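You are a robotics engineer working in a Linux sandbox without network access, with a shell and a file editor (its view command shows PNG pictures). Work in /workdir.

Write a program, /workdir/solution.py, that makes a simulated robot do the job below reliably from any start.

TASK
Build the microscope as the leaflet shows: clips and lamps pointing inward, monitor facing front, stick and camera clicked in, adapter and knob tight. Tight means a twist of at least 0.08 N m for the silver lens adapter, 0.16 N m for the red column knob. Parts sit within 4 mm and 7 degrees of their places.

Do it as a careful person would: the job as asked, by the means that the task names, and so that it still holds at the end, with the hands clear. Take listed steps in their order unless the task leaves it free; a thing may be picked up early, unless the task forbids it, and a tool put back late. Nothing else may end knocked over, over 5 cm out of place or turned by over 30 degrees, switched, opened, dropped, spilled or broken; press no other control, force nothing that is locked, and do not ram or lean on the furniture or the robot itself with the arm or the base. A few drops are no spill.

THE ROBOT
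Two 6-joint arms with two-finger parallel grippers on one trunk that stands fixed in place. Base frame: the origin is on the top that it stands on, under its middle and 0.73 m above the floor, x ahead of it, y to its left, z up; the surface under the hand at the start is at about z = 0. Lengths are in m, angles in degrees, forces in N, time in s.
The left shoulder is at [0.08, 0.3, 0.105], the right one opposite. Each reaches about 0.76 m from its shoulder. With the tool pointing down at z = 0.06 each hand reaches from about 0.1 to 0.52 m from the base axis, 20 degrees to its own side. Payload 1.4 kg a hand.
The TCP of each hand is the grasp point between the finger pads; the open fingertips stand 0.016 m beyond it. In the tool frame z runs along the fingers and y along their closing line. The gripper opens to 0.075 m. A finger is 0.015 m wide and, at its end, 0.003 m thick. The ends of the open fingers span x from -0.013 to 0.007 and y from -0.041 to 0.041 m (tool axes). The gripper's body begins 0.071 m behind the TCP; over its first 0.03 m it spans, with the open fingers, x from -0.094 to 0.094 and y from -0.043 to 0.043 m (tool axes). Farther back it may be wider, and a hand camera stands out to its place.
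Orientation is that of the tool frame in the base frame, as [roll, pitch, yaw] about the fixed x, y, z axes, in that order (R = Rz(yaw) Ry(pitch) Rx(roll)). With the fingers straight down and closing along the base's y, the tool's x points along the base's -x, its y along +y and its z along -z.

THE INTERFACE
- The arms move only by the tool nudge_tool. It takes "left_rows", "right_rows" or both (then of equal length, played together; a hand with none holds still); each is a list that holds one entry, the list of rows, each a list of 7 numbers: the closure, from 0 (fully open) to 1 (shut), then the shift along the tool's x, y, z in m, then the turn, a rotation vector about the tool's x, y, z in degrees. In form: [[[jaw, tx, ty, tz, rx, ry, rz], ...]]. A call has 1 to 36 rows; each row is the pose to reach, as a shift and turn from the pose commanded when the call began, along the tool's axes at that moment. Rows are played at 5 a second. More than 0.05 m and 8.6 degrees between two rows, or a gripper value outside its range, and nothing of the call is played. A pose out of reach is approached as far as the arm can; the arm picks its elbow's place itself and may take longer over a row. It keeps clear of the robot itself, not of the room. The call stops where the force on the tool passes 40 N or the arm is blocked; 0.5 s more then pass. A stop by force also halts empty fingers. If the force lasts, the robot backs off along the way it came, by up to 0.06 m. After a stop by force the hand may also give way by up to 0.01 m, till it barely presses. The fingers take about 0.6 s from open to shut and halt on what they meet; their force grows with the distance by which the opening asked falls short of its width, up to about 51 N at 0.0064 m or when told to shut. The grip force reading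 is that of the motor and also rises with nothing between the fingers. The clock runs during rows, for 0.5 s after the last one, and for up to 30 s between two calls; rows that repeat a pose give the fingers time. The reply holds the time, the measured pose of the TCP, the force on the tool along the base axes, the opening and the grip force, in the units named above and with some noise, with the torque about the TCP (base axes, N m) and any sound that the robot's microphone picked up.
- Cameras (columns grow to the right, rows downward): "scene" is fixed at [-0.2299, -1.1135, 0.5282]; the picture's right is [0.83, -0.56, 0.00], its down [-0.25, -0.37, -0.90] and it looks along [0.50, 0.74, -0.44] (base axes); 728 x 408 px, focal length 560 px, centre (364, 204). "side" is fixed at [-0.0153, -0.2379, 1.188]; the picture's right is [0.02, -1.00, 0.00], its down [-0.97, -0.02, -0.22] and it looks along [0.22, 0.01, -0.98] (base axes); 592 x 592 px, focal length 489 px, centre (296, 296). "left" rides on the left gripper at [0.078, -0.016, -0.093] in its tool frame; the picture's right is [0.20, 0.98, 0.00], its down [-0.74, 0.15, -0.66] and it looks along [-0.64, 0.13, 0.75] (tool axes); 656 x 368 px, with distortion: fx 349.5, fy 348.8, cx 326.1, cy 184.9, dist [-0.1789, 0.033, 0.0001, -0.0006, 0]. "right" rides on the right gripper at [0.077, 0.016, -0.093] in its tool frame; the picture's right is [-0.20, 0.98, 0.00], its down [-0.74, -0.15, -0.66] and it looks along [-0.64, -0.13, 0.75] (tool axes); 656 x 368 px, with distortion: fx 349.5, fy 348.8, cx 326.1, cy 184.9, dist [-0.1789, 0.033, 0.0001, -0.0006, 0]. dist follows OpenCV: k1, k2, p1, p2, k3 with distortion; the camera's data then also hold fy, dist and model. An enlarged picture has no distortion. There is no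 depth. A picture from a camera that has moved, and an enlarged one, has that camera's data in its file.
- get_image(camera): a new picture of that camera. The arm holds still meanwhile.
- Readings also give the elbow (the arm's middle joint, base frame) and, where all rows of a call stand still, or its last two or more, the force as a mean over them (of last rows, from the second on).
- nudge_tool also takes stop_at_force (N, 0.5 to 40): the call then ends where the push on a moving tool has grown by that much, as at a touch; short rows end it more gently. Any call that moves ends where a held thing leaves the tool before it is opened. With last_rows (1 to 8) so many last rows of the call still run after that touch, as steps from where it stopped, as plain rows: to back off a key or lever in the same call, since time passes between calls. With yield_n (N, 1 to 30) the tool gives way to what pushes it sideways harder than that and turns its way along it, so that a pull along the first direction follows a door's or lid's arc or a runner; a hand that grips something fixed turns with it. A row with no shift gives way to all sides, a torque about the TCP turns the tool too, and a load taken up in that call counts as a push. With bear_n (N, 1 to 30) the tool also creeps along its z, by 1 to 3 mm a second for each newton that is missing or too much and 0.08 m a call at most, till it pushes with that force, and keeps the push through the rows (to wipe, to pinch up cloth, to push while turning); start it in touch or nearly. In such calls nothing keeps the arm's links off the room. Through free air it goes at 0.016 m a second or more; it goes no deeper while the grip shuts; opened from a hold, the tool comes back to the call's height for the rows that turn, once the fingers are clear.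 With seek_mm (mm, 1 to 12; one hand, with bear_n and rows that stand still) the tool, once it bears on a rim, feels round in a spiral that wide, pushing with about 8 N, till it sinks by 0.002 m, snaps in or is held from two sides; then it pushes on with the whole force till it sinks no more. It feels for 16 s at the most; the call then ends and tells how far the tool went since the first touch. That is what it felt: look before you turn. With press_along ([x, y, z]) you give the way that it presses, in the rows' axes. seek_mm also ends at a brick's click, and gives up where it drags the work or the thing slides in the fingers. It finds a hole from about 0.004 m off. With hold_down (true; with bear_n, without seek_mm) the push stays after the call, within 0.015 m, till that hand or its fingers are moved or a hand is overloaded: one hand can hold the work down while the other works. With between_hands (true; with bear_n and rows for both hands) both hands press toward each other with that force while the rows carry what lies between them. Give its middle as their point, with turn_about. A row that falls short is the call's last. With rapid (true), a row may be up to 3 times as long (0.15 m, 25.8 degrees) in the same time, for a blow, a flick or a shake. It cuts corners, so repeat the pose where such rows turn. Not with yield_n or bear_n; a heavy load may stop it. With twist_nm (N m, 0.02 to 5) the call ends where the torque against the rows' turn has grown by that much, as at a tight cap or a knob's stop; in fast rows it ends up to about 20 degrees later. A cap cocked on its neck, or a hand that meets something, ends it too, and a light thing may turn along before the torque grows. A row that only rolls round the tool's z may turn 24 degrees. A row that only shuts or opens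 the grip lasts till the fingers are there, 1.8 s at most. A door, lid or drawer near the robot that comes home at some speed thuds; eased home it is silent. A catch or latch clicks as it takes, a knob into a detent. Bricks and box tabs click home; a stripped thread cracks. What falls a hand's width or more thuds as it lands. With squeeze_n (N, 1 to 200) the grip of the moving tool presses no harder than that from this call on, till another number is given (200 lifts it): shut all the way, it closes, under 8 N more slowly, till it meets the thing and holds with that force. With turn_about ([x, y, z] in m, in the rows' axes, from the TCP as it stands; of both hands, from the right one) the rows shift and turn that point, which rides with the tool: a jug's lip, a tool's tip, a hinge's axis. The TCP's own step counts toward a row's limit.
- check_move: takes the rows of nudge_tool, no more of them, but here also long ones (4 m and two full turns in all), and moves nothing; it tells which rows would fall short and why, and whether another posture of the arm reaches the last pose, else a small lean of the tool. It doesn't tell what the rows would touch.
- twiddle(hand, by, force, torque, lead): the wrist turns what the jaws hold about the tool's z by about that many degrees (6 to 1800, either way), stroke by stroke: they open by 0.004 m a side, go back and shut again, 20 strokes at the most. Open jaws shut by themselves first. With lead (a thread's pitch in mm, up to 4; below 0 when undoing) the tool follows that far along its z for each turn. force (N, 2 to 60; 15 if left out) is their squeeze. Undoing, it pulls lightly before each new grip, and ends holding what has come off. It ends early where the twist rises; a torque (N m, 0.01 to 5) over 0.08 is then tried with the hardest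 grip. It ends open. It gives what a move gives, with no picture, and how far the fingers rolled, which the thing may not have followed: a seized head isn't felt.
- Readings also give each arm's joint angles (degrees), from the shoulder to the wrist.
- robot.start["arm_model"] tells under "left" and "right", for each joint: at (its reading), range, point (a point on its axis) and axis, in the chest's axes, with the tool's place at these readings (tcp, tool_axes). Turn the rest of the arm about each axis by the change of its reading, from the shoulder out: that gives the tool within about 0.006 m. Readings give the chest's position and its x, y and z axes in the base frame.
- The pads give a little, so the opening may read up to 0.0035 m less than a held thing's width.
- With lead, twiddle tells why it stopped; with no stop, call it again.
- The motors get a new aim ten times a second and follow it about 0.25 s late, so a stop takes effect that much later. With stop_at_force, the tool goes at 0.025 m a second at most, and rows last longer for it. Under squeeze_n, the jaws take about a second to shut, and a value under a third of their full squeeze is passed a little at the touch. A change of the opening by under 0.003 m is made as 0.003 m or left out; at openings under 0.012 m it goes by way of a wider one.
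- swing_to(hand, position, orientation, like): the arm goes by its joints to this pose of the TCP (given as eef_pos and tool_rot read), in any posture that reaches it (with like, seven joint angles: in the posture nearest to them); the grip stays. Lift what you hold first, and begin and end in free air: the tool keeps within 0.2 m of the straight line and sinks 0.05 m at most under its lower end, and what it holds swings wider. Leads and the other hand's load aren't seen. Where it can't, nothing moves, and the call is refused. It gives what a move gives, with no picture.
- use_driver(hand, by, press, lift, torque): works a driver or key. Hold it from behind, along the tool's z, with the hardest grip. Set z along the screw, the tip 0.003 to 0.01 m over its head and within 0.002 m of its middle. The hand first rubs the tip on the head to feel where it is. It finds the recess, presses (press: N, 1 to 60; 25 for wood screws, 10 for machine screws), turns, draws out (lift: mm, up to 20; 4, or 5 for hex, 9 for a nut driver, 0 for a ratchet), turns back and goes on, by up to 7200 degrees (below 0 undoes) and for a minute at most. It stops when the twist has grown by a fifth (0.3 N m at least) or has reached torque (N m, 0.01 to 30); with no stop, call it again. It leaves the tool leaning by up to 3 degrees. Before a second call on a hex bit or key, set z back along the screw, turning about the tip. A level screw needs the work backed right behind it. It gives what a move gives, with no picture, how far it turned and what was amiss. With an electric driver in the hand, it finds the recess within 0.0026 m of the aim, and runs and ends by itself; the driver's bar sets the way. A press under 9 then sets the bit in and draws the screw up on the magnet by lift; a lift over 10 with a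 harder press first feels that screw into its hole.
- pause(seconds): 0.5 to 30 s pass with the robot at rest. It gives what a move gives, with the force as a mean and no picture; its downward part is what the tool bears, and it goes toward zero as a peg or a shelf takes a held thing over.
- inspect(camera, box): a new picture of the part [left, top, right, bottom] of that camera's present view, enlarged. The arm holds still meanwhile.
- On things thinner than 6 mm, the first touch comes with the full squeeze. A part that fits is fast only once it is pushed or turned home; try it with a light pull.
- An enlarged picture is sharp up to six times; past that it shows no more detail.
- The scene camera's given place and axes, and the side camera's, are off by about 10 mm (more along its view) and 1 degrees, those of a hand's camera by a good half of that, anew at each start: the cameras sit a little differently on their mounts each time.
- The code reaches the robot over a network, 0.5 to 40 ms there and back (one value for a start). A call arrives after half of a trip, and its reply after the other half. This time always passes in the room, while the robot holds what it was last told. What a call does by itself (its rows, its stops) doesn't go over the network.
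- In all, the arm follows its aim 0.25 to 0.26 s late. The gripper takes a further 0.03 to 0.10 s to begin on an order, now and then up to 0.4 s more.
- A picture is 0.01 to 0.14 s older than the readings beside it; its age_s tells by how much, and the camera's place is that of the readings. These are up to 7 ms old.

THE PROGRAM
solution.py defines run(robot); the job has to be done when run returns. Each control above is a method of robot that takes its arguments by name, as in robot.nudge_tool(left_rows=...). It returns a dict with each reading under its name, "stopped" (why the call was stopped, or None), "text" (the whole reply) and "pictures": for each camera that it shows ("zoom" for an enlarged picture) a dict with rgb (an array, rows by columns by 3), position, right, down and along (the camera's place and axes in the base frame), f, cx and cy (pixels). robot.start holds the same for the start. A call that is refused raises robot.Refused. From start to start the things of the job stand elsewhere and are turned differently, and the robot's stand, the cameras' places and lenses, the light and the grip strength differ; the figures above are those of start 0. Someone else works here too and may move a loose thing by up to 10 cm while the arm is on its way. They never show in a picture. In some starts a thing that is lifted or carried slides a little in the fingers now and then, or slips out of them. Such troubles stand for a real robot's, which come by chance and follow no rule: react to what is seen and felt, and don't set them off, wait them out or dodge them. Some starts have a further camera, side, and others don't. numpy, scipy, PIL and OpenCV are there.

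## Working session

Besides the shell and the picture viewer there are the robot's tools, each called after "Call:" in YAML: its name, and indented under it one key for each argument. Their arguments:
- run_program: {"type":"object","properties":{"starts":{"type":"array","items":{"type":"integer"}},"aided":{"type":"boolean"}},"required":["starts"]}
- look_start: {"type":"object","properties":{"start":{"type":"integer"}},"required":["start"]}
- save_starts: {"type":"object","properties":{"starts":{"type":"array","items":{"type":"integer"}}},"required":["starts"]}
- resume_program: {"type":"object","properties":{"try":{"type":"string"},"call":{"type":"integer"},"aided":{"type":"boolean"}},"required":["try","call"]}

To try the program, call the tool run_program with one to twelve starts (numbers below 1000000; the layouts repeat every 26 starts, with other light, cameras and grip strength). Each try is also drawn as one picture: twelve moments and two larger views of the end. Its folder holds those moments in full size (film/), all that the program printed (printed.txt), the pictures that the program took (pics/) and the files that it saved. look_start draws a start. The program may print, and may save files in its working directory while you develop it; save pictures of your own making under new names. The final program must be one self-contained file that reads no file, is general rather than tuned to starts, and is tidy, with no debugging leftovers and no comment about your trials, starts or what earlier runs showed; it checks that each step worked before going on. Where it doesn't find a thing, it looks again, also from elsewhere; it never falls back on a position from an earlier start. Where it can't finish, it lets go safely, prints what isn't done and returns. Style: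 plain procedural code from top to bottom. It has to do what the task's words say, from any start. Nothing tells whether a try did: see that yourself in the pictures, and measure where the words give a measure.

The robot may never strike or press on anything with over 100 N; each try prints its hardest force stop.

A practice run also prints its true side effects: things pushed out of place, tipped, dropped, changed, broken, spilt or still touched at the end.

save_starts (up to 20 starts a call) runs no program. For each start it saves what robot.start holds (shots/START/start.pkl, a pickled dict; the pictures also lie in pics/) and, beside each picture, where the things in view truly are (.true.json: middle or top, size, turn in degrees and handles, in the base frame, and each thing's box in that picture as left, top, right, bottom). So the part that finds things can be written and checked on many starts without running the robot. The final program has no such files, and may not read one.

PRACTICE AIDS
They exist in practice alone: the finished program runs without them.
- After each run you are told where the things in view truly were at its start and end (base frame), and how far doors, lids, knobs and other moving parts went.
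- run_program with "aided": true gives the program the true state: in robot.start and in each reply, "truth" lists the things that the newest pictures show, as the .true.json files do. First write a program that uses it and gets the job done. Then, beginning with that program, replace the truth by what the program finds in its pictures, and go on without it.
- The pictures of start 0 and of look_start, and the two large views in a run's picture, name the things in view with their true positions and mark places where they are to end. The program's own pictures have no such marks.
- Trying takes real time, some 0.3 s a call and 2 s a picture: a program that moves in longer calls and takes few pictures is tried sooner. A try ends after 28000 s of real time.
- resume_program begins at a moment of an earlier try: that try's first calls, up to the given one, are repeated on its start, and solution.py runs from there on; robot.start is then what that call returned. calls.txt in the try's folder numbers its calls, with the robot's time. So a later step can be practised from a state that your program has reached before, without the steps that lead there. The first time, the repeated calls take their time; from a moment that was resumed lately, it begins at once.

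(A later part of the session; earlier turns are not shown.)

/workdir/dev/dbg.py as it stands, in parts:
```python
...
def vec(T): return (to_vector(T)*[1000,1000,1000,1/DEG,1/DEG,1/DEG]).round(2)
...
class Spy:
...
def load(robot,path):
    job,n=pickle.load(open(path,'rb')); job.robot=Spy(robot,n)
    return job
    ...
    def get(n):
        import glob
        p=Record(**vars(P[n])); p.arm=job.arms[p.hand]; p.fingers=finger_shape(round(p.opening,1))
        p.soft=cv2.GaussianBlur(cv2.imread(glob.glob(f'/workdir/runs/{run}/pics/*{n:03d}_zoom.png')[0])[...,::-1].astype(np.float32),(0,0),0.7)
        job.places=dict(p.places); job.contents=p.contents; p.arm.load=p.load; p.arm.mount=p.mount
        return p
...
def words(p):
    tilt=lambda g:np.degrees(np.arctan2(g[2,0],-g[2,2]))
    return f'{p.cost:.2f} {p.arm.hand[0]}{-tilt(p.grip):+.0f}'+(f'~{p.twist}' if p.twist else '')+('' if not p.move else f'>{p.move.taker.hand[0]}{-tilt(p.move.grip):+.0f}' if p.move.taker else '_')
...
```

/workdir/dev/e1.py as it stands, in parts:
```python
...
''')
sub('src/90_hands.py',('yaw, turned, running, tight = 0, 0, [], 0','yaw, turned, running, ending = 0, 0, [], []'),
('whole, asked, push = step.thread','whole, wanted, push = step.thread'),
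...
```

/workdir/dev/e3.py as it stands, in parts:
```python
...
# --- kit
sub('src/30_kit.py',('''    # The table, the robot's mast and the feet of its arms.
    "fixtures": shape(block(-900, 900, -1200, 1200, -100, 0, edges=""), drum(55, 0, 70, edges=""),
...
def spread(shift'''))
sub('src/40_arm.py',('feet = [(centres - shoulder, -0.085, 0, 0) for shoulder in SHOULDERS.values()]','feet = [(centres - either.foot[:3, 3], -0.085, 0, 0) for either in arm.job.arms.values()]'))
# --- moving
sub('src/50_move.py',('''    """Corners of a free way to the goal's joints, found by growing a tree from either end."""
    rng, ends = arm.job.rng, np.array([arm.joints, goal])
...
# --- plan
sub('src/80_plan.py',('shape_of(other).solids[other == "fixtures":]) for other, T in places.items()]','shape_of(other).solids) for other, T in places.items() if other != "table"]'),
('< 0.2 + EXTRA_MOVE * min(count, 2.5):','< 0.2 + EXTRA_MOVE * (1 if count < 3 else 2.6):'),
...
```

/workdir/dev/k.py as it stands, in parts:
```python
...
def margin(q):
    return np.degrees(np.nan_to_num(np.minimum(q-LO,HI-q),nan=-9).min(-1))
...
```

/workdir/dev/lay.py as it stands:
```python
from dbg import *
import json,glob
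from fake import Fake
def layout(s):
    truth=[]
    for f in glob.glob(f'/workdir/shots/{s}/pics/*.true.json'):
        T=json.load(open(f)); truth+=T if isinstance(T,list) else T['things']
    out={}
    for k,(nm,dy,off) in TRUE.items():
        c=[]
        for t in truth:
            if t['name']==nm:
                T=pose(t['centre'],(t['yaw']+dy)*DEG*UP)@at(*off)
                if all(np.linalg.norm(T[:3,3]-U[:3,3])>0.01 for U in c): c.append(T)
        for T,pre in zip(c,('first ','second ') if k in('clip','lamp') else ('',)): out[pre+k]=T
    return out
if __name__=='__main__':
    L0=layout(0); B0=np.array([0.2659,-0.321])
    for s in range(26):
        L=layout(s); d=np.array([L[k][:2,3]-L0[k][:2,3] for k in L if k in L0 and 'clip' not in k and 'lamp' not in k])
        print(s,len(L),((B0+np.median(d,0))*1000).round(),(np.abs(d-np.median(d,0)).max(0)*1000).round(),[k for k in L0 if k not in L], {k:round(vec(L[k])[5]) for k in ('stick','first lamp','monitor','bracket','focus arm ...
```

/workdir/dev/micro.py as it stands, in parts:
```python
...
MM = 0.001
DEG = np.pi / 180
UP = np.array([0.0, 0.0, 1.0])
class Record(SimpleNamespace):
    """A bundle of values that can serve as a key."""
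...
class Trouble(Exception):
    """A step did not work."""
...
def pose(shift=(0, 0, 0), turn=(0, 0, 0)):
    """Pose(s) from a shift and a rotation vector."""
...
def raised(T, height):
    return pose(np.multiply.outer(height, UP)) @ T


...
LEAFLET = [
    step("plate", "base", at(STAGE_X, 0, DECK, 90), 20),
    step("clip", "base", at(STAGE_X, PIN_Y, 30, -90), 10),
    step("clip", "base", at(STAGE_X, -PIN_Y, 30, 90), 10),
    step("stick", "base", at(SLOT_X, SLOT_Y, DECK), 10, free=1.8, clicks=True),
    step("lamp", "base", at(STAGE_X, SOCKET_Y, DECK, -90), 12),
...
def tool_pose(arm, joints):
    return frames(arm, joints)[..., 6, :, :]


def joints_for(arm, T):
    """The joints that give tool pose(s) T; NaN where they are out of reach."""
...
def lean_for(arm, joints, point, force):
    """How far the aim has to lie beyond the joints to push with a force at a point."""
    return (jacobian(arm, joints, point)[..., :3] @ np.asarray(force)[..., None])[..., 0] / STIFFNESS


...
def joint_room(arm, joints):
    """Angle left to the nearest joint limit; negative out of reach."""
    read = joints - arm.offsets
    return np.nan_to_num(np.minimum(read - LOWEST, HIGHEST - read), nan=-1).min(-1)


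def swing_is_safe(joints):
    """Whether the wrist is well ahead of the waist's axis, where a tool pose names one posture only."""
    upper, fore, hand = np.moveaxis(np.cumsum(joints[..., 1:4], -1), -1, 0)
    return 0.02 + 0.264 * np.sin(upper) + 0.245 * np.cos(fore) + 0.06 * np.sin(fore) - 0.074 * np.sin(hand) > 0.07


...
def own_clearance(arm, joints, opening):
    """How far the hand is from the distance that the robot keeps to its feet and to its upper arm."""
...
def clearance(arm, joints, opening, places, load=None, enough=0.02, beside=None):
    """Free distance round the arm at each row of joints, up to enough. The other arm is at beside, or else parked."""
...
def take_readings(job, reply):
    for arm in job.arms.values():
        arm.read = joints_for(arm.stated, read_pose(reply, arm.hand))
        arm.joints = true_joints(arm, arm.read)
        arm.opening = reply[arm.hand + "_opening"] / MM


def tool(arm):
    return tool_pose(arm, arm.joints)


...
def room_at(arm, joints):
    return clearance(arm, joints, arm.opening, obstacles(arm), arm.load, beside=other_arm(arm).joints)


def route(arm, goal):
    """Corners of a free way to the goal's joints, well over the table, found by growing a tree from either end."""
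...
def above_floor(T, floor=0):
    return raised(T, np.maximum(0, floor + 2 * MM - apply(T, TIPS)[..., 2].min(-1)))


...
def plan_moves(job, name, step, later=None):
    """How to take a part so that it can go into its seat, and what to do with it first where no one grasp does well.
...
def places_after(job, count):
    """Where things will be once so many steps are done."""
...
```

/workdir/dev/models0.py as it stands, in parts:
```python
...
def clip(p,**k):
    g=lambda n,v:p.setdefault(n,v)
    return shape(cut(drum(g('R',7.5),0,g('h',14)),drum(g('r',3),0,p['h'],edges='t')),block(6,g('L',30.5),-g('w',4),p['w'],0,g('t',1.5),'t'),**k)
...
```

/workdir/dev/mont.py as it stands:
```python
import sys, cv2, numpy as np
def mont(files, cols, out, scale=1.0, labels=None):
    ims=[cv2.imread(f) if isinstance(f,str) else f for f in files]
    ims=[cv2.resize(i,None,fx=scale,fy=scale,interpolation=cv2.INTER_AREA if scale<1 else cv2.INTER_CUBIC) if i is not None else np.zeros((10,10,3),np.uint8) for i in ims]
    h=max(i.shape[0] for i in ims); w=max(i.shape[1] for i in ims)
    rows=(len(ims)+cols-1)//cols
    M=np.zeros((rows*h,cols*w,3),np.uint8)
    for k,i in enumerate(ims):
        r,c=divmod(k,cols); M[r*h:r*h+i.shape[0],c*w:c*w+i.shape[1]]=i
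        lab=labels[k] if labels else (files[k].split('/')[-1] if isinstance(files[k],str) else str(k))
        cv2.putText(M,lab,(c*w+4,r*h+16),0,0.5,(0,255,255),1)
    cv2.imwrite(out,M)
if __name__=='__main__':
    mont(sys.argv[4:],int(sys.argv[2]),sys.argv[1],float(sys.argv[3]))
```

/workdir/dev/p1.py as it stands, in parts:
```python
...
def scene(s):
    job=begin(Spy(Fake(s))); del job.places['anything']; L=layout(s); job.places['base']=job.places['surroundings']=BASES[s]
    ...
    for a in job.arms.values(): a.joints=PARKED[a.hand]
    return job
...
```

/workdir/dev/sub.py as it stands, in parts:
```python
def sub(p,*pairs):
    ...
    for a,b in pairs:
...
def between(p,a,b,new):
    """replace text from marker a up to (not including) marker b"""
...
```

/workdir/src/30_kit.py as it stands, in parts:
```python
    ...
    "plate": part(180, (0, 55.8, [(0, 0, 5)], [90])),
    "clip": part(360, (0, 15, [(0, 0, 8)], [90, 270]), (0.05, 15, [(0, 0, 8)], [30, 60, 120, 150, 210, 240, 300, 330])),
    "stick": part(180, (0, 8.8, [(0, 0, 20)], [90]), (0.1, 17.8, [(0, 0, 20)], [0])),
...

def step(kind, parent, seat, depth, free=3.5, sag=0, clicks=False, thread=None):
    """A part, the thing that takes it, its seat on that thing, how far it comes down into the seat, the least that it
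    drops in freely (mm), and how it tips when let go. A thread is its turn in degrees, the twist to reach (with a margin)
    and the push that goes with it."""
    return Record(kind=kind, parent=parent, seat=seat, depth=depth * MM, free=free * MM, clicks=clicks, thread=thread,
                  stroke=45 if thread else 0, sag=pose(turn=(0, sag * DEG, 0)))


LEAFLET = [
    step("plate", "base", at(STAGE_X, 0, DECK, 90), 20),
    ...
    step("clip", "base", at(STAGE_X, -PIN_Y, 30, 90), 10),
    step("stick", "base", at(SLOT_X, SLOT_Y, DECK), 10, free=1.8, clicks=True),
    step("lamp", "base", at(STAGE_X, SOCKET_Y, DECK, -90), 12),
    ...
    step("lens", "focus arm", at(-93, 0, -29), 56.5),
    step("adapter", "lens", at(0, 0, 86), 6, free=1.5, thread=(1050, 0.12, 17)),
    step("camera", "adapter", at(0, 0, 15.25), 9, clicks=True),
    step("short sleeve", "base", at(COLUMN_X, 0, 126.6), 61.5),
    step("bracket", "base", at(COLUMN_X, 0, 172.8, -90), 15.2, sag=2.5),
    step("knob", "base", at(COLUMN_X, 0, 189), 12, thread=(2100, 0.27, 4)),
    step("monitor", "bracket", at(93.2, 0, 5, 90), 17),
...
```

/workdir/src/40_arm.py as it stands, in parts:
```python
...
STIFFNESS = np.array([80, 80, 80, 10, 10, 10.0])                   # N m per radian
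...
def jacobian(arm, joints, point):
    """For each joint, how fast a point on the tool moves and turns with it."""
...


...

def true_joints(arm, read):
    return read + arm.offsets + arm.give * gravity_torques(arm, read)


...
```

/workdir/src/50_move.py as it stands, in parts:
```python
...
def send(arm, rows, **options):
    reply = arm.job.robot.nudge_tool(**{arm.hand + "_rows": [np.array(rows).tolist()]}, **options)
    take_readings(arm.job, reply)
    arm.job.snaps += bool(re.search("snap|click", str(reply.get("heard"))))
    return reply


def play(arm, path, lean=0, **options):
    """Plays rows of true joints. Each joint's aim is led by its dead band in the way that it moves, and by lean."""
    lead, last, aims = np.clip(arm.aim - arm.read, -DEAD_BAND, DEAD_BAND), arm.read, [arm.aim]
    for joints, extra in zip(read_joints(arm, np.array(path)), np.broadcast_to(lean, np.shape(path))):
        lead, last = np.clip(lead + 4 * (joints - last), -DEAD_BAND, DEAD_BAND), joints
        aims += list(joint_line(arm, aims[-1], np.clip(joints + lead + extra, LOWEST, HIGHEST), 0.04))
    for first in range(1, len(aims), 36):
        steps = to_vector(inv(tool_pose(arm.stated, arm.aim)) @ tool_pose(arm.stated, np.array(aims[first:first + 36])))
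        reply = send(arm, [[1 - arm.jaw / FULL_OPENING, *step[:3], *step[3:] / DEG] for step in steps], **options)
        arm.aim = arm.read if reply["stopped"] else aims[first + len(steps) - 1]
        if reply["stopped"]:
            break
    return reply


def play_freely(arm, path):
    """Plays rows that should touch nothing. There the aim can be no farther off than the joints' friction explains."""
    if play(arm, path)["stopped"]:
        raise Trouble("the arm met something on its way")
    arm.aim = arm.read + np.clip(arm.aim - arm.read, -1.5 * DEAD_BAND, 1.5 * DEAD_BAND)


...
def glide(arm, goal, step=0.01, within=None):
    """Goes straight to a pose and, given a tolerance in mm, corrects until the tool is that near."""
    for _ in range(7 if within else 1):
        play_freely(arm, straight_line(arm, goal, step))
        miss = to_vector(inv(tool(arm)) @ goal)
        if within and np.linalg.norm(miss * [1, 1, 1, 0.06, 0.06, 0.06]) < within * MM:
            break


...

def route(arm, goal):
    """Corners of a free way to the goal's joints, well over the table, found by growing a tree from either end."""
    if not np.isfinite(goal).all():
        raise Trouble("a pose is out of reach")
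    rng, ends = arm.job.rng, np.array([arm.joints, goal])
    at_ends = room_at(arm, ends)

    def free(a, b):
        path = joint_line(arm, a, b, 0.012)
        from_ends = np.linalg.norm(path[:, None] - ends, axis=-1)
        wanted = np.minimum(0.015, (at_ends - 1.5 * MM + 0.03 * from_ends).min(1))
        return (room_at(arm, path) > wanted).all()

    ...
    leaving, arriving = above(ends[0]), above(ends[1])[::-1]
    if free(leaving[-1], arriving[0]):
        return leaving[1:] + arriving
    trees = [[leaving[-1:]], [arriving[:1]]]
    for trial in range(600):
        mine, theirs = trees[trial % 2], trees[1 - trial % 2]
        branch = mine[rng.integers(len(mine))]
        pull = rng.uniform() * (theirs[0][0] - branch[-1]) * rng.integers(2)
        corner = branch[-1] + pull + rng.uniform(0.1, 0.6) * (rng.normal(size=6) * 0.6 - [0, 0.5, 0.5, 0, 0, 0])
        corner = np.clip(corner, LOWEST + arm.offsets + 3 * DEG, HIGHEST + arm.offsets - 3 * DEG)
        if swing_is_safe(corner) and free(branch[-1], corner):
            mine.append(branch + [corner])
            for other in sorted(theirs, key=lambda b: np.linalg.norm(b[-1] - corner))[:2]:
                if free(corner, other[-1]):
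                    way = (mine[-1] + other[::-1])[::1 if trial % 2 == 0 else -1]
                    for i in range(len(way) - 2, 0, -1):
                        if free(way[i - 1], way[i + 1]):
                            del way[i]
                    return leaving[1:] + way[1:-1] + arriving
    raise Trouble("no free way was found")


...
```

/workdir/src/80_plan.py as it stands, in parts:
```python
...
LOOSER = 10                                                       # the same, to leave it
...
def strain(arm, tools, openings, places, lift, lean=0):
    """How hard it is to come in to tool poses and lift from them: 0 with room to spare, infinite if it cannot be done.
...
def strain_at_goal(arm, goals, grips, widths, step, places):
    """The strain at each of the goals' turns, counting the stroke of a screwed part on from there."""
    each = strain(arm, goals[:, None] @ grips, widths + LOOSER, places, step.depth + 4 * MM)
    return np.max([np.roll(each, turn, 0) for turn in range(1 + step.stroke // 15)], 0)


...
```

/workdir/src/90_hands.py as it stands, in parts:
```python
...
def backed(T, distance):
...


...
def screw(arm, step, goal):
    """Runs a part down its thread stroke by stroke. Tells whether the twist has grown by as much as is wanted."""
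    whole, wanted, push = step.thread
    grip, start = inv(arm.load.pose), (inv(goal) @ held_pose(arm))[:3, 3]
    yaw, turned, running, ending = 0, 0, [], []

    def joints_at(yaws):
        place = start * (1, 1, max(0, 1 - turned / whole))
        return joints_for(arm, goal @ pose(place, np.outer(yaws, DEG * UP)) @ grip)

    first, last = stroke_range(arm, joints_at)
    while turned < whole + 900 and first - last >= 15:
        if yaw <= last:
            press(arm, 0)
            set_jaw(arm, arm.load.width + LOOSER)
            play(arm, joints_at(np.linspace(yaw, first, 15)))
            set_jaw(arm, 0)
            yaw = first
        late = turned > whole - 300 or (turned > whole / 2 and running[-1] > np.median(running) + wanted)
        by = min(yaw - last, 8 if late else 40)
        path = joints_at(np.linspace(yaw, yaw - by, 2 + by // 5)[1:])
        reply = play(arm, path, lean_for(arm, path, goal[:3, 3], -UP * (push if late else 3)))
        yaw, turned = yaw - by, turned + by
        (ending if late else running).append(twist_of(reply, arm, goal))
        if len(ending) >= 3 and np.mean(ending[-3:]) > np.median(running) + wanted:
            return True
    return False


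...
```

View /workdir/runs/028_start5/film.png

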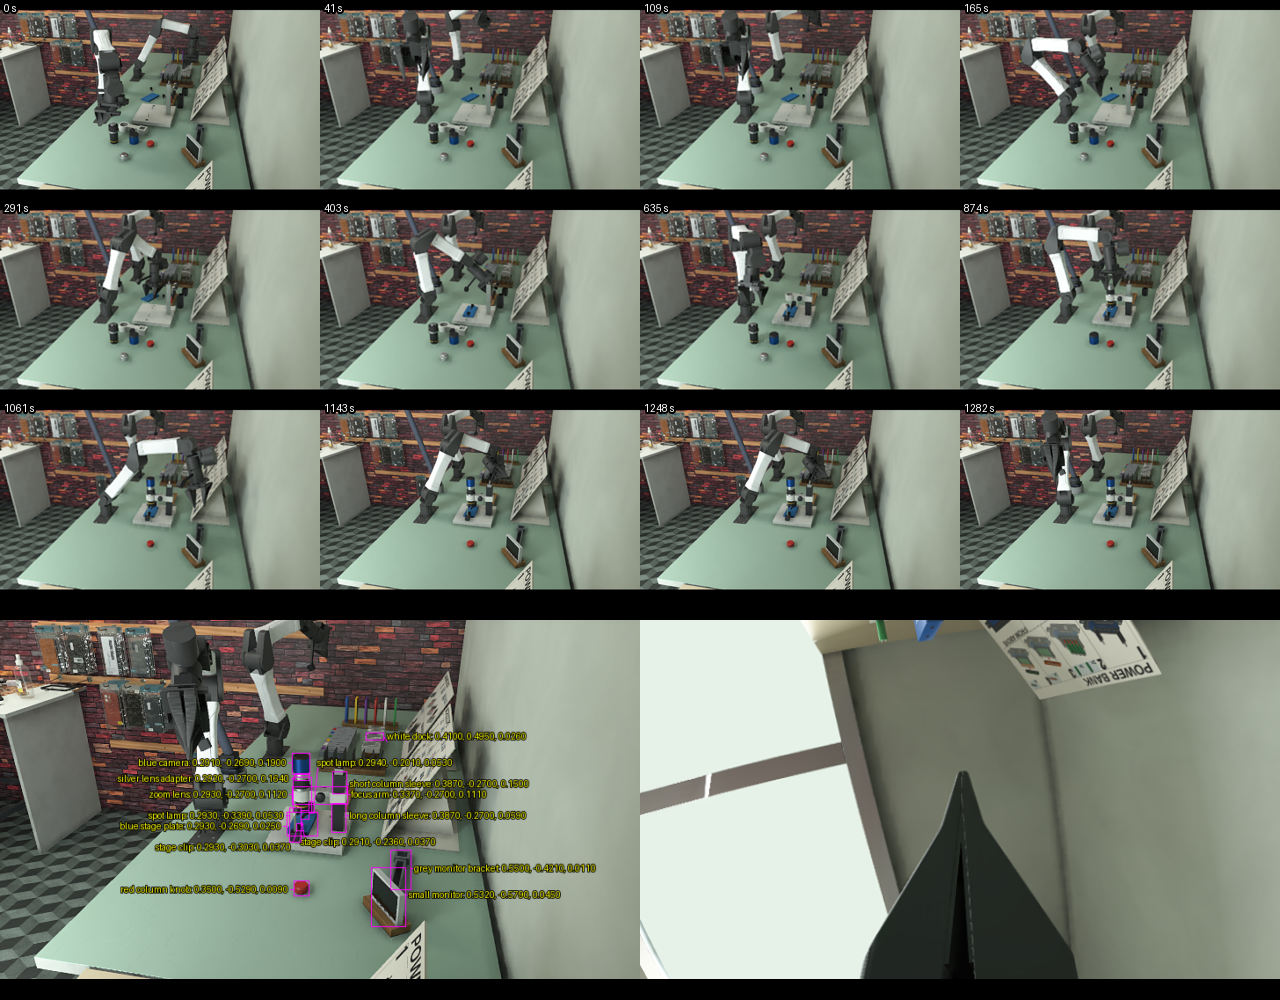

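```bash
cd /workdir/dev; python3 -c "
from dbg import *
import resource;print(resource.getrusage(0).ru_maxrss//1024)"; python3 p1.py 4; python3 - <<'E'
from dbg import *
import glob
print({cv2.imread(f).shape for f in glob.glob('/workdir/runs/028_start4/pics/0[0-9][0-9]_zoom.png')})
job,n=pickle.load(open('/workdir/runs/028_start4/trouble362.pkl','rb')); job.robot=None
arm=job.arms['right']; job.missing=[]
p=plan_moves(job,'focus arm',LEAFLET[7]); print(words(p))
for back in (0.1,0.07,0.035,0):
    q=joints_for(arm,backed(above_floor(p.place@p.grip),back)); print(back,(q/DEG).round(0),joint_room(arm,q)/DEG,room_at(arm,q),own_clearance(arm,q,arm.opening),swing_is_safe(q))
print((arm.joints/DEG).round(0),room_at(arm,arm.joints),own_clearance(arm,arm.joints,arm.opening),swing_is_safe(arm.joints))
for n_,T in job.places.items(): 
    c=clearance(arm,arm.joints,arm.opening,{n_:T})
    if c<0.019: print(n_,c)
E
```

```text
93
 4 pla|cli|cli|sti|lam|lam|lon|foc|len|ada|cam|sho|bra 0.59 r+0>l+90|kno|mon 1.10 r+30_ 0.66 r+6>l+96| 39 238
{(373, 656, 3)}
0.05 r+42
0.1 [-90.  -9.  32. -18. -41. -98.] 17.66435847813273 0.02 0.08260131511503307 True
0.07 [-85.  -9.  37. -27. -41. -92.] 27.147045526201374 0.02 0.08373577180557756 True
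0.035 [-79.  -8.  43. -39. -41. -84.] 37.17899970595976 0.011575262811725134 0.09072710365351302 True
0 [-73.  -6.  48. -51. -40. -76.] 34.98452077108266 0.005863390768406824 0.10060592065184681 True
[-10. -57.  69. -68.  -8.  -5.] 0.00735780507951115 0.008332950869451225 True
table 0.008332950869451225
mast 0.008332950869451225
left foot 0.008332950869451225
right foot 0.00735780507951115
base 0.008332950869451225
surroundings 0.008332950869451225
holder 0.008332950869451225
stick 0.008332950869451225
first lamp 0.008332950869451225
second lamp 0.008332950869451225
stand 0.008332950869451225
monitor 0.008332950869451225
plate 0.008332950869451225
knob 0.008332950869451225
focus arm 0.008332950869451225
bracket 0.008332950869451225
camera 0.008332950869451225
lens 0.008332950869451225
long sleeve 0.008332950869451225
short sleeve 0.008332950869451225
adapter 0.008332950869451225
first clip 0.008332950869451225
second clip 0.008332950869451225
```

```bash
cd /workdir/dev; cat > w2.py <<'E'
from dbg import *
job,n=pickle.load(open('/workdir/runs/028_start4/trouble362.pkl','rb')); job.robot=None
arm=job.arms['right']; job.missing=[]
p=plan_moves(job,'focus arm',LEAFLET[7])
q=joints_for(arm,backed(above_floor(p.place@p.grip),0.1))
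for seed in range(12):
    job.rng=np.random.default_rng(seed); t=time.time()
    try: r=len(route(arm,q))
    except Trouble: r='fail'
    print(r,round(time.time()-t,1),end='; ')
E
python3 w2.py
```

```text
fail 1.4; fail 1.4; fail 1.4; fail 1.5; fail 1.6; fail 1.6; fail 1.6; fail 1.7; fail 1.9; fail 1.8; fail 1.4; fail 1.5; 
```

```bash
cd /workdir/dev; cat > w2.py <<'E'
from dbg import *
job,n=pickle.load(open('/workdir/runs/028_start4/trouble362.pkl','rb')); job.robot=None
arm=job.arms['right']; job.missing=[]
p=plan_moves(job,'focus arm',LEAFLET[7])
q=joints_for(arm,backed(above_floor(p.place@p.grip),0.1))
try: route(arm,q)
except Trouble as e:
    L=e.__traceback__.tb_next.tb_frame.f_locals
    print([len(t) for t in L['trees']],[ (np.array(L[k])/DEG).round(0) for k in ('leaving','arriving')],L['at_ends'])
    for t in L['trees']: print((np.array([b[-1] for b in t])/DEG).round(0)[:12])
    print(room_at(arm,np.array(L['leaving'])), vec(tool(arm)), vec(tool_pose(arm,L['leaving'][-1])))
for n_,T in job.places.items(): 
    c=clearance(arm,L['leaving'][-1],arm.opening,{n_:T})
    if c<0.019: print(n_,c)
E
python3 w2.py
```

```text
[1, 124] [array([[-10., -57.,  69., -68.,  -8.,  -5.]]), array([[-90.,  -9.,  26., -12., -41., -98.],
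       [-90.,  -9.,  32., -18., -41., -98.]])] [0.007 0.02 ]
[[-10. -57.  69. -68.  -8.  -5.]]
[[ -90.   -9.   26.  -12.  -41.  -98.]
 [ -64.  -46.   41.  -63.  -14.  -70.]
 [ -30.  -31.   32.  -64.    0.  -44.]
 [-101.  -18.   18.   -7.  -31. -118.]
 [ -28.  -34.   32.  -78.  -10.  -47.]
 [ -26.  -19.   33.  -51.    7.  -55.]
 [ -84.  -26.   12.  -27.  -38.  -92.]
 [ -84.  -17.   34.  -13.  -40. -111.]
 [ -38.  -45.   22. -102.  -16.  -23.]
 [ -43.  -35.   40.  -62.   19.  -18.]
 [ -74.  -43.   28.  -31.  -19.  -97.]
 [ -28.  -38.   32.  -79.  -17.  -57.]]
[0.007] [ 297.63 -317.29   90.37    1.12  122.42   -0.04] [ 297.63 -317.29   90.37    1.12  122.42   -0.04]
table 0.008332950869451225
mast 0.008332950869451225
left foot 0.008332950869451225
right foot 0.00735780507951115
base 0.008332950869451225
surroundings 0.008332950869451225
holder 0.008332950869451225
stick 0.008332950869451225
first lamp 0.008332950869451225
second lamp 0.008332950869451225
stand 0.008332950869451225
monitor 0.008332950869451225
plate 0.008332950869451225
knob 0.008332950869451225
focus arm 0.008332950869451225
bracket 0.008332950869451225
camera 0.008332950869451225
lens 0.008332950869451225
long sleeve 0.008332950869451225
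short sleeve 0.008332950869451225
adapter 0.008332950869451225
first clip 0.008332950869451225
second clip 0.008332950869451225
```

```bash
cd /workdir/dev; cat >> w2.py <<'E'
print('---')
for h in range(0,130,10):
    q=joints_for(arm,raised(tool(arm),h*MM)); print(h,(q/DEG).round(0),round(joint_room(arm,q)/DEG),room_at(arm,q).round(4),own_clearance(arm,q,arm.opening).round(4),swing_is_safe(q))
E
python3 w2.py | sed -n '/---/,$p'
```

```text
---
0 [-10. -57.  69. -68.  -8.  -5.] 15 0.0074 0.0083 True
10 [-10. -57.  66. -66.  -8.  -5.] 17 0.0075 0.0083 True
20 [-10. -57.  64. -64.  -8.  -5.] 19 0.0076 0.0083 True
30 [-10. -56.  62. -62.  -8.  -5.] 22 0.0079 0.0084 True
40 [-10. -56.  59. -60.  -8.  -5.] 24 0.0081 0.0091 True
50 [-10. -55.  57. -58.  -7.  -5.] 26 0.0085 0.011 True
60 [-10. -54.  54. -56.  -7.  -5.] 29 0.0089 0.0138 True
70 [-10. -54.  52. -55.  -7.  -5.] 31 0.0093 0.0176 True
80 [-10. -53.  49. -53.  -7.  -5.] 33 0.0098 0.0222 True
90 [-10. -52.  47. -51.  -7.  -5.] 34 0.0104 0.0275 True
100 [ -9. -51.  44. -50.  -7.  -5.] 35 0.011 0.0335 True
110 [ -9. -50.  42. -48.  -7.  -5.] 36 0.0118 0.04 True
120 [ -9. -49.  39. -47.  -7.  -4.] 37 0.0125 0.0469 True
```

```bash
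cd /workdir/dev; cat > w3.py <<'E'
from dbg import *
for run,hand,n in (('028_start4','right',217),('028_start4','right',267),('028_start1','left',766),('028_start20','right',246),('028_start5','right',224),('028_start5','left',224)):
    job,_=pickle.load(open(f'/workdir/runs/{run}/held3.pkl','rb')); L=pickle.load(open(f'/workdir/runs/{run}/log.pkl','rb'))
    r=[x[3] for x in L if x[0]==n][0]; take_readings(job,r); arm=job.arms[hand]; p=tool(arm)[:3,3]
    print(run,(arm.joints/DEG).round(0),r[hand+'_contact_force'],[(f,round(own_clearance(arm,arm.joints+lean_for(arm,arm.joints,p,-f*UP),8)*1000,1)) for f in (0,6,10,14,18,24)])
E
python3 w3.py; cd ..; grep -h "press\|PLAN stick\|click_in" runs/028_start20/log.txt runs/028_start5/log.txt | cut -c1-130 | head -30
```

```text
028_start4 [ 17. -38.  68. -75.  13.  12.] [2.5, -1.8, 9.6] [(0, np.float64(34.6)), (6, np.float64(11.6)), (10, np.float64(-3.4)), (14, np.float64(-17.7)), (18, np.float64(-30.6)), (24, np.float64(-44.3))]
028_start4 [ 16. -39.  69. -76.  12.  11.] [2.2, 0.1, 8.1] [(0, np.float64(36.3)), (6, np.float64(12.4)), (10, np.float64(-3.3)), (14, np.float64(-18.2)), (18, np.float64(-31.7)), (24, np.float64(-45.8))]
028_start1 [-20. -34.  69. -81. -14. -12.] [2.2, -1.7, 9.1] [(0, np.float64(48.4)), (6, np.float64(23.8)), (10, np.float64(7.6)), (14, np.float64(-8.1)), (18, np.float64(-22.7)), (24, np.float64(-40.6))]
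028_start20 [-70. -22.   9. -48.   0.   0.] [-0.1, -0.6, 1.4] [(0, np.float64(178.7)), (6, np.float64(152.3)), (10, np.float64(135.1)), (14, np.float64(118.2)), (18, np.float64(102.0)), (24, np.float64(79.2))]
028_start5 [ 22. -14.  57. -87.  16.  17.] [1.9, 0.4, 10.6] [(0, np.float64(118.7)), (6, np.float64(93.4)), (10, np.float64(76.6)), (14, np.float64(59.8)), (18, np.float64(43.5)), (24, np.float64(20.0))]
028_start5 [ 70. -22.   8. -48.  -1.   0.] [0.5, -1.1, 0.6] [(0, np.float64(178.3)), (6, np.float64(151.8)), (10, np.float64(134.5)), (14, np.float64(117.6)), (18, np.float64(101.4)), (24, np.float64(78.5))]
   [221] PLAN stick 0.06 l+48
   [246] press 10 l tool [360.11  -6.85  46.03] q [-56.  18.  20. -69. -36. -44.] F [-0.5, 0.5, 8.7] M [-0.01, -0.11, 0.0] open 8.
   [247] press 14 l tool [358.05  -6.92  39.74] q [-57.  19.  20. -69. -36. -44.] F [0.5, 0.9, 13.7] M [0.0, -0.12, -0.02] open 8.
   [247] click_in True
   [590] press 10 r tool [284.98 -74.21 190.4 ] q [ 46.   5.  -7. -15.   1.   2.] F [-0.6, -0.3, 8.9] M [-0.01, -0.13, -0.03] open
   [591] press 14 r tool [284.81 -73.9  189.57] q [ 46.   6.  -7. -14.   1.   3.] F [-0.4, 1.4, 13.6] M [-0.02, -0.09, -0.02] open
   [592] press 18 r tool [283.67 -73.5  187.95] q [ 46.   6.  -7. -14.   1.   3.] F [-1.4, -0.4, 14.3] M [-0.03, -0.26, 0.03] open
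   [592] click_in True
   [195] PLAN stick 0.06 r+48
   [224] press 10 r tool [ 359.6  -209.81   45.53] q [ 22. -14.  57. -87.  16.  17.] F [1.9, 0.4, 10.6] M [-0.04, -0.08, -0.04] op
   [225] press 14 r tool [ 358.39 -210.71   40.13] q [ 22. -13.  57. -88.  16.  16.] F [1.0, 1.9, 11.2] M [-0.02, -0.19, -0.06] op
   [225] click_in True
   [542] press 10 r tool [ 284.88 -271.38  193.07] q [  6. -12.  10. -13.  -6. -22.] F [0.5, -0.1, 9.9] M [-0.01, -0.19, 0.0] open
   [543] press 14 r tool [ 284.7  -271.68  192.05] q [  6. -12.  10. -13.  -6. -22.] F [-0.1, -0.2, 13.1] M [0.02, -0.2, 0.0] open
   [544] press 18 r tool [ 284.33 -271.06  191.24] q [  6. -12.  10. -13.  -6. -22.] F [-0.7, -0.2, 16.7] M [0.04, -0.23, 0.02] op
   [545] press 22 r tool [ 284.58 -271.45  188.6 ] q [  6. -11.  10. -13.  -6. -22.] F [-0.2, -0.1, 18.1] M [0.09, -0.44, 0.04] op
   [545] click_in True
```

```bash
cd /workdir/dev; cat > ed1.py <<'E'
from sub import *
between('src/30_kit.py','def step(kind','LEAFLET = [','''def step(kind, parent, seat, depth, free=3.5, push=6, sag=0, clicks=False, thread=None):
    """A part, the thing that takes it, its seat on that thing, how far it comes down into the seat, the least that it
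    drops in freely (mm), the push that it needs and how it tips when let go. A thread is given by its turn in degrees
    and the twist to reach, with a margin."""
    return Record(kind=kind, parent=parent, seat=seat, depth=depth * MM, free=free * MM, push=push, clicks=clicks,
                  thread=thread, stroke=45 if thread else 0, sag=pose(turn=(0, sag * DEG, 0)))


''')
sub('src/30_kit.py',('10, free=1.8, clicks=True','10, free=1.8, push=15, clicks=True'),('thread=(1050, 0.12, 17)','push=17, thread=(1050, 0.12)'),
 ('15.25), 9, clicks=True','15.25), 7.5, free=2.8, push=22, clicks=True'),('thread=(2100, 0.27, 4)','push=4, thread=(2100, 0.27)'),
 ('(0, 15, [(0, 0, 8)], [90, 270]), (0.05, 15, [(0, 0, 8)],','(0, 15, [(0, 0, 13)], [90, 270]), (0.05, 15, [(0, 0, 13)],'))
sub('src/40_arm.py',('def true_joints(arm, read):','''def present_lean(arm, reply):
    """How far the aim lies beyond the joints, going by the force and torque that the motors tell."""
    wrench = np.r_[reply[arm.hand + "_contact_force"], reply[arm.hand + "_wrist_torque"]]
    return -jacobian(arm, arm.joints, tool_pose(arm, arm.joints)[:3, 3]) @ wrench / STIFFNESS


def true_joints(arm, read):'''))
sub('src/50_move.py',('''    arm.job.snaps += bool(re.search("snap|click", str(reply.get("heard"))))
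''','''    heard = str(reply.get("heard"))
    arm.job.snaps += len(re.findall("snap|click", heard)) - heard.count("pop")
'''),('''        arm.aim = arm.read if reply["stopped"] else aims[first + len(steps) - 1]
        if reply["stopped"]:
            break
''','''        if reply["stopped"] or "out of reach" in reply["text"]:
            arm.aim = arm.read if reply["stopped"] else arm.read + present_lean(arm, reply)
            break
        arm.aim = aims[first + len(steps) - 1]
'''),('raise Trouble("the arm met something on its way")','raise Trouble("the arm was stopped on its way")'),
('''        if within and np.linalg.norm(miss * [1, 1, 1, 0.06, 0.06, 0.06]) < within * MM:
            break
''','''        if not within or np.linalg.norm(miss * [1, 1, 1, 0.06, 0.06, 0.06]) < within * MM:
            return
    if np.linalg.norm(miss[:3]) > 6 * MM:
        raise Trouble("the hand does not get to its place")
'''),('for _ in range(7 if within else 1):','for _ in range(7):'),
('def route(arm, goal):','def route(arm, goal, widening=0.03):'),('MM + 0.03 * from_ends','MM + widening * from_ends'),
('''    raise Trouble("no free way was found")''','''    if widening < 0.005:
        raise Trouble("no free way was found")
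    return route(arm, goal, widening / 3)'''),
('rng.uniform(0.1, 0.6) * (rng','0.6 * rng.uniform(0.25, 1) ** 2 * (rng'))
sub('src/80_plan.py',('''    each = strain(arm, goals[:, None] @ grips, widths + LOOSER, places, step.depth + 4 * MM)
''','''    tools = goals[:, None] @ grips
    each = strain(arm, tools, widths + LOOSER, places, step.depth + 4 * MM)
    joints = joints_for(arm, tools[np.isfinite(each)])
    pushing = own_clearance(arm, joints + lean_for(arm, joints, goals[0, :3, 3], -step.push * UP), 0)
    each[np.isfinite(each)] += np.clip(-pushing / 0.03, 0, 1)
'''))
sub('src/90_hands.py',('    whole, wanted, push = step.thread\n','    whole, wanted = step.thread\n'),('(push if late else 3)','(step.push if late else 3)'))
E
python3 ed1.py; sh build.sh; sed -i 's/for n_,T in job.places.items(): /for n_,T in []: /' w2.py; python3 - <<'E'
from dbg import *
job,n=pickle.load(open('/workdir/runs/028_start4/trouble362.pkl','rb')); job.robot=None
arm=job.arms['right']; job.missing=[]
p=plan_moves(job,'focus arm',LEAFLET[7])
q=joints_for(arm,backed(above_floor(p.place@p.grip),0.1))
for seed in range(8):
    job.rng=np.random.default_rng(seed); t=time.time()
    try: r=len(route(arm,q))
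    except Trouble: r='fail'
    print(r,round(time.time()-t,1),end='; ')
E
(python3 p1.py 0 1 5 10 > ../tmp/a.txt &  python3 p1.py 4 11 18 20 > ../tmp/b.txt; wait); cat ../tmp/a.txt ../tmp/b.txt
```

```text
3 1.7; 3 1.8; 4 2.1; 4 1.7; 3 1.7; 4 1.6; 3 1.7; 3 1.5;  0 pla|cli|cli|sti|lam|lam|lon|foc|len|ada|cam|sho|bra 0.59 r+0>l+90|kno|mon 1.10 r+66_ 0.66 r+6>l+96| 33 237
 1 pla|cli|cli|sti|lam|lam|lon|foc|len|ada|cam|sho|bra 0.35 r+42|kno|mon| 12 238
 5 pla|cli|cli|sti|lam|lam|lon|foc|len|ada|cam|sho|bra 0.68 r-6>l+72|kno|mon 1.09 r+30_ 0.64 r+12>l+84| 32 253
10 pla|cli|cli inf l+102|sti|lam|lam 0.47 l+0_ 0.02 l+18|lon|foc|len|ada|cam|sho|bra|kno|mon 0.54 r+30_ 0.08 l+66| 72 253
 4 pla|cli|cli|sti|lam|lam|lon|foc|len|ada|cam|sho|bra 0.59 r+0>l+90|kno|mon 1.10 r+30_ 0.66 r+6>l+96| 36 239
11 pla|cli|cli|sti|lam|lam|lon|foc|len|ada|cam|sho|bra 0.59 r+0>l+90|kno|mon 1.85 r-60~7_ 1.02 r+0>l+102| 46 239
18 pla|cli|cli|sti|lam|lam 0.47 l+0_ 0.02 l+18|lon|foc|len 0.64 r-30|ada|cam|sho|bra|kno|mon 0.53 r+24_ 0.08 l+66| 23 239
20 pla|cli|cli|sti|lam|lam 0.50 l+6_ 0.05 r+42|lon|foc|len|ada|cam|sho|bra|kno|mon 0.54 r+48_ 0.08 l+66| 23 239
```

```bash
cd /workdir/dev; cat > w4.py <<'E'
from p1 import *
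for s in (10,18,20,21,1,0):
    job=scene(s); print(s,{k:vec(T)[[0,1,5]].round().tolist() for k,T in job.places.items() if k in LOOSE})
job=scene(10); rng=np.random.default_rng(0)
name=min(('first clip','second clip'),key=lambda n:np.linalg.norm(job.places[n][:2,3]-SHOULDERS['left'][:2]))
places=places_after(job,1); others={k:v for k,v in places.items() if k!=name}
N=60000; az=rng.uniform(0,360,N); tilt=rng.uniform(-90,90,N); lean=rng.uniform(-30,30,N)
G=pose((0,0,0.012),np.outer(az*DEG,UP))@pose(turn=np.outer(lean*DEG,(1,0,0)))@pose(turn=np.outer(tilt*DEG,(0,1,0)))@FINGERS_DOWN@pose(-PAD)
T=above_floor(places[name]@G)
for arm in job.arms.values():
    q=joints_for(arm,T); ok=np.flatnonzero(joint_room(arm,q)>1*DEG); ok=ok[swing_is_safe(q[ok])]
    if not len(ok): continue
    c=clearance(arm,q[ok],25,others,enough=0.01); o=own_clearance(arm,q[ok],25)
    for b in np.argsort(-c)[:5]: print(arm.hand,f'{c[b]*1000:.1f} own {o[b]*1000:.1f} az {az[ok[b]]:.0f} t {tilt[ok[b]]:.0f} l {lean[ok[b]]:.0f}',(q[ok[b]]/DEG).round())
E
python3 w4.py
```

```text
10 {'plate': [125.0, 9.0, -87.0], 'first clip': [121.0, 244.0, -91.0], 'second clip': [245.0, 177.0, -58.0], 'long sleeve': [478.0, 16.0, -98.0], 'short sleeve': [443.0, 203.0, -100.0], 'focus arm': [382.0, -228.0, 9.0], 'bracket': [569.0, -213.0, -125.0], 'lens': [234.0, -320.0, -104.0], 'adapter': [228.0, -439.0, -77.0], 'camera': [359.0, -314.0, -89.0], 'knob': [411.0, -340.0, -90.0], 'holder': [378.0, 193.0, 1.0], 'stand': [547.0, -421.0, 15.0]}
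18 {'plate': [257.0, 123.0, -80.0], 'first clip': [184.0, 243.0, -125.0], 'second clip': [239.0, 267.0, -76.0], 'long sleeve': [451.0, 120.0, -106.0], 'short sleeve': [435.0, 193.0, -105.0], 'focus arm': [243.0, -224.0, -7.0], 'bracket': [513.0, -144.0, -96.0], 'lens': [165.0, -323.0, -90.0], 'adapter': [254.0, -315.0, -88.0], 'camera': [349.0, -325.0, -79.0], 'knob': [305.0, -453.0, -93.0], 'holder': [368.0, 189.0, 1.0], 'stand': [524.0, -378.0, 8.0]}
20 {'plate': [222.0, 127.0, -63.0], 'first clip': [209.0, 259.0, -125.0], 'second clip': [396.0, 127.0, -90.0], 'long sleeve': [455.0, 85.0, -73.0], 'short sleeve': [445.0, 152.0, -62.0], 'focus arm': [320.0, -265.0, -19.0], 'bracket': [413.0, -236.0, -96.0], 'lens': [197.0, -340.0, -78.0], 'adapter': [257.0, -417.0, -109.0], 'camera': [262.0, -336.0, -92.0], 'knob': [377.0, -452.0, -64.0], 'holder': [337.0, 182.0, 5.0], 'stand': [574.0, -400.0, 10.0]}
21 {'plate': [164.0, 24.0, -89.0], 'first clip': [273.0, 135.0, -108.0], 'second clip': [272.0, 247.0, -69.0], 'long sleeve': [451.0, 62.0, -125.0], 'short sleeve': [450.0, 160.0, -96.0], 'focus arm': [302.0, -229.0, 9.0], 'bracket': [481.0, -180.0, -65.0], 'lens': [165.0, -325.0, -126.0], 'adapter': [244.0, -370.0, -128.0], 'camera': [378.0, -315.0, -115.0], 'knob': [309.0, -447.0, -112.0], 'holder': [365.0, 180.0, -15.0], 'stand': [409.0, -451.0, 3.0]}
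1 {'plate': [196.0, 399.0, -76.0], 'first clip': [93.0, 456.0, -80.0], 'second clip': [150.0, 518.0, -120.0], 'long sleeve': [414.0, 306.0, -112.0], 'short sleeve': [405.0, 449.0, -61.0], 'focus arm': [249.0, -22.0, -1.0], 'bracket': [360.0, 40.0, -77.0], 'lens': [189.0, -95.0, -69.0], 'adapter': [292.0, -229.0, -86.0], 'camera': [282.0, -113.0, -89.0], 'knob': [206.0, -177.0, -111.0], 'holder': [306.0, 455.0, 14.0], 'stand': [498.0, -210.0, -10.0]}
0 {'plate': [241.0, -112.0, -90.0], 'first clip': [269.0, 6.0, -101.0], 'second clip': [157.0, -111.0, -60.0], 'long sleeve': [400.0, -169.0, -115.0], 'short sleeve': [404.0, -58.0, -120.0], 'focus arm': [312.0, -525.0, -6.0], 'bracket': [500.0, -463.0, -105.0], 'lens': [191.0, -606.0, -68.0], 'adapter': [248.0, -691.0, -97.0], 'camera': [295.0, -603.0, -63.0], 'knob': [381.0, -621.0, -113.0], 'holder': [316.0, -81.0, -1.0], 'stand': [437.0, -751.0, -20.0]}
left 3.0 own 3.7 az 71 t 38 l 1 [-29.  15.  44. -21.   4.  -8.]
left 2.9 own 3.4 az 70 t 27 l 6 [-34.   3.  49. -24.   1. -14.]
left 2.8 own 3.8 az 68 t 34 l 3 [-32.  11.  46. -22.   2. -10.]
left 2.7 own 3.3 az 72 t 34 l 4 [-30.  11.  46. -22.   3. -11.]
left 2.6 own 3.3 az 70 t 21 l 9 [-37.  -2.  51. -26.  -2. -18.]
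right 3.5 own 5.9 az 61 t 36 l 0 [ 69.  61. -40. -28. -35. 101.]
right 3.1 own 4.7 az 66 t 38 l 1 [ 69.  67. -50. -20. -37.  95.]
right 3.0 own 5.3 az 63 t 35 l 2 [ 70.  61. -40. -28. -34.  99.]
right 3.0 own 6.3 az 60 t 37 l -2 [ 69.  61. -40. -27. -36. 103.]
right 3.0 own 6.4 az 59 t 36 l -2 [ 69.  61. -40. -27. -36. 104.]
```

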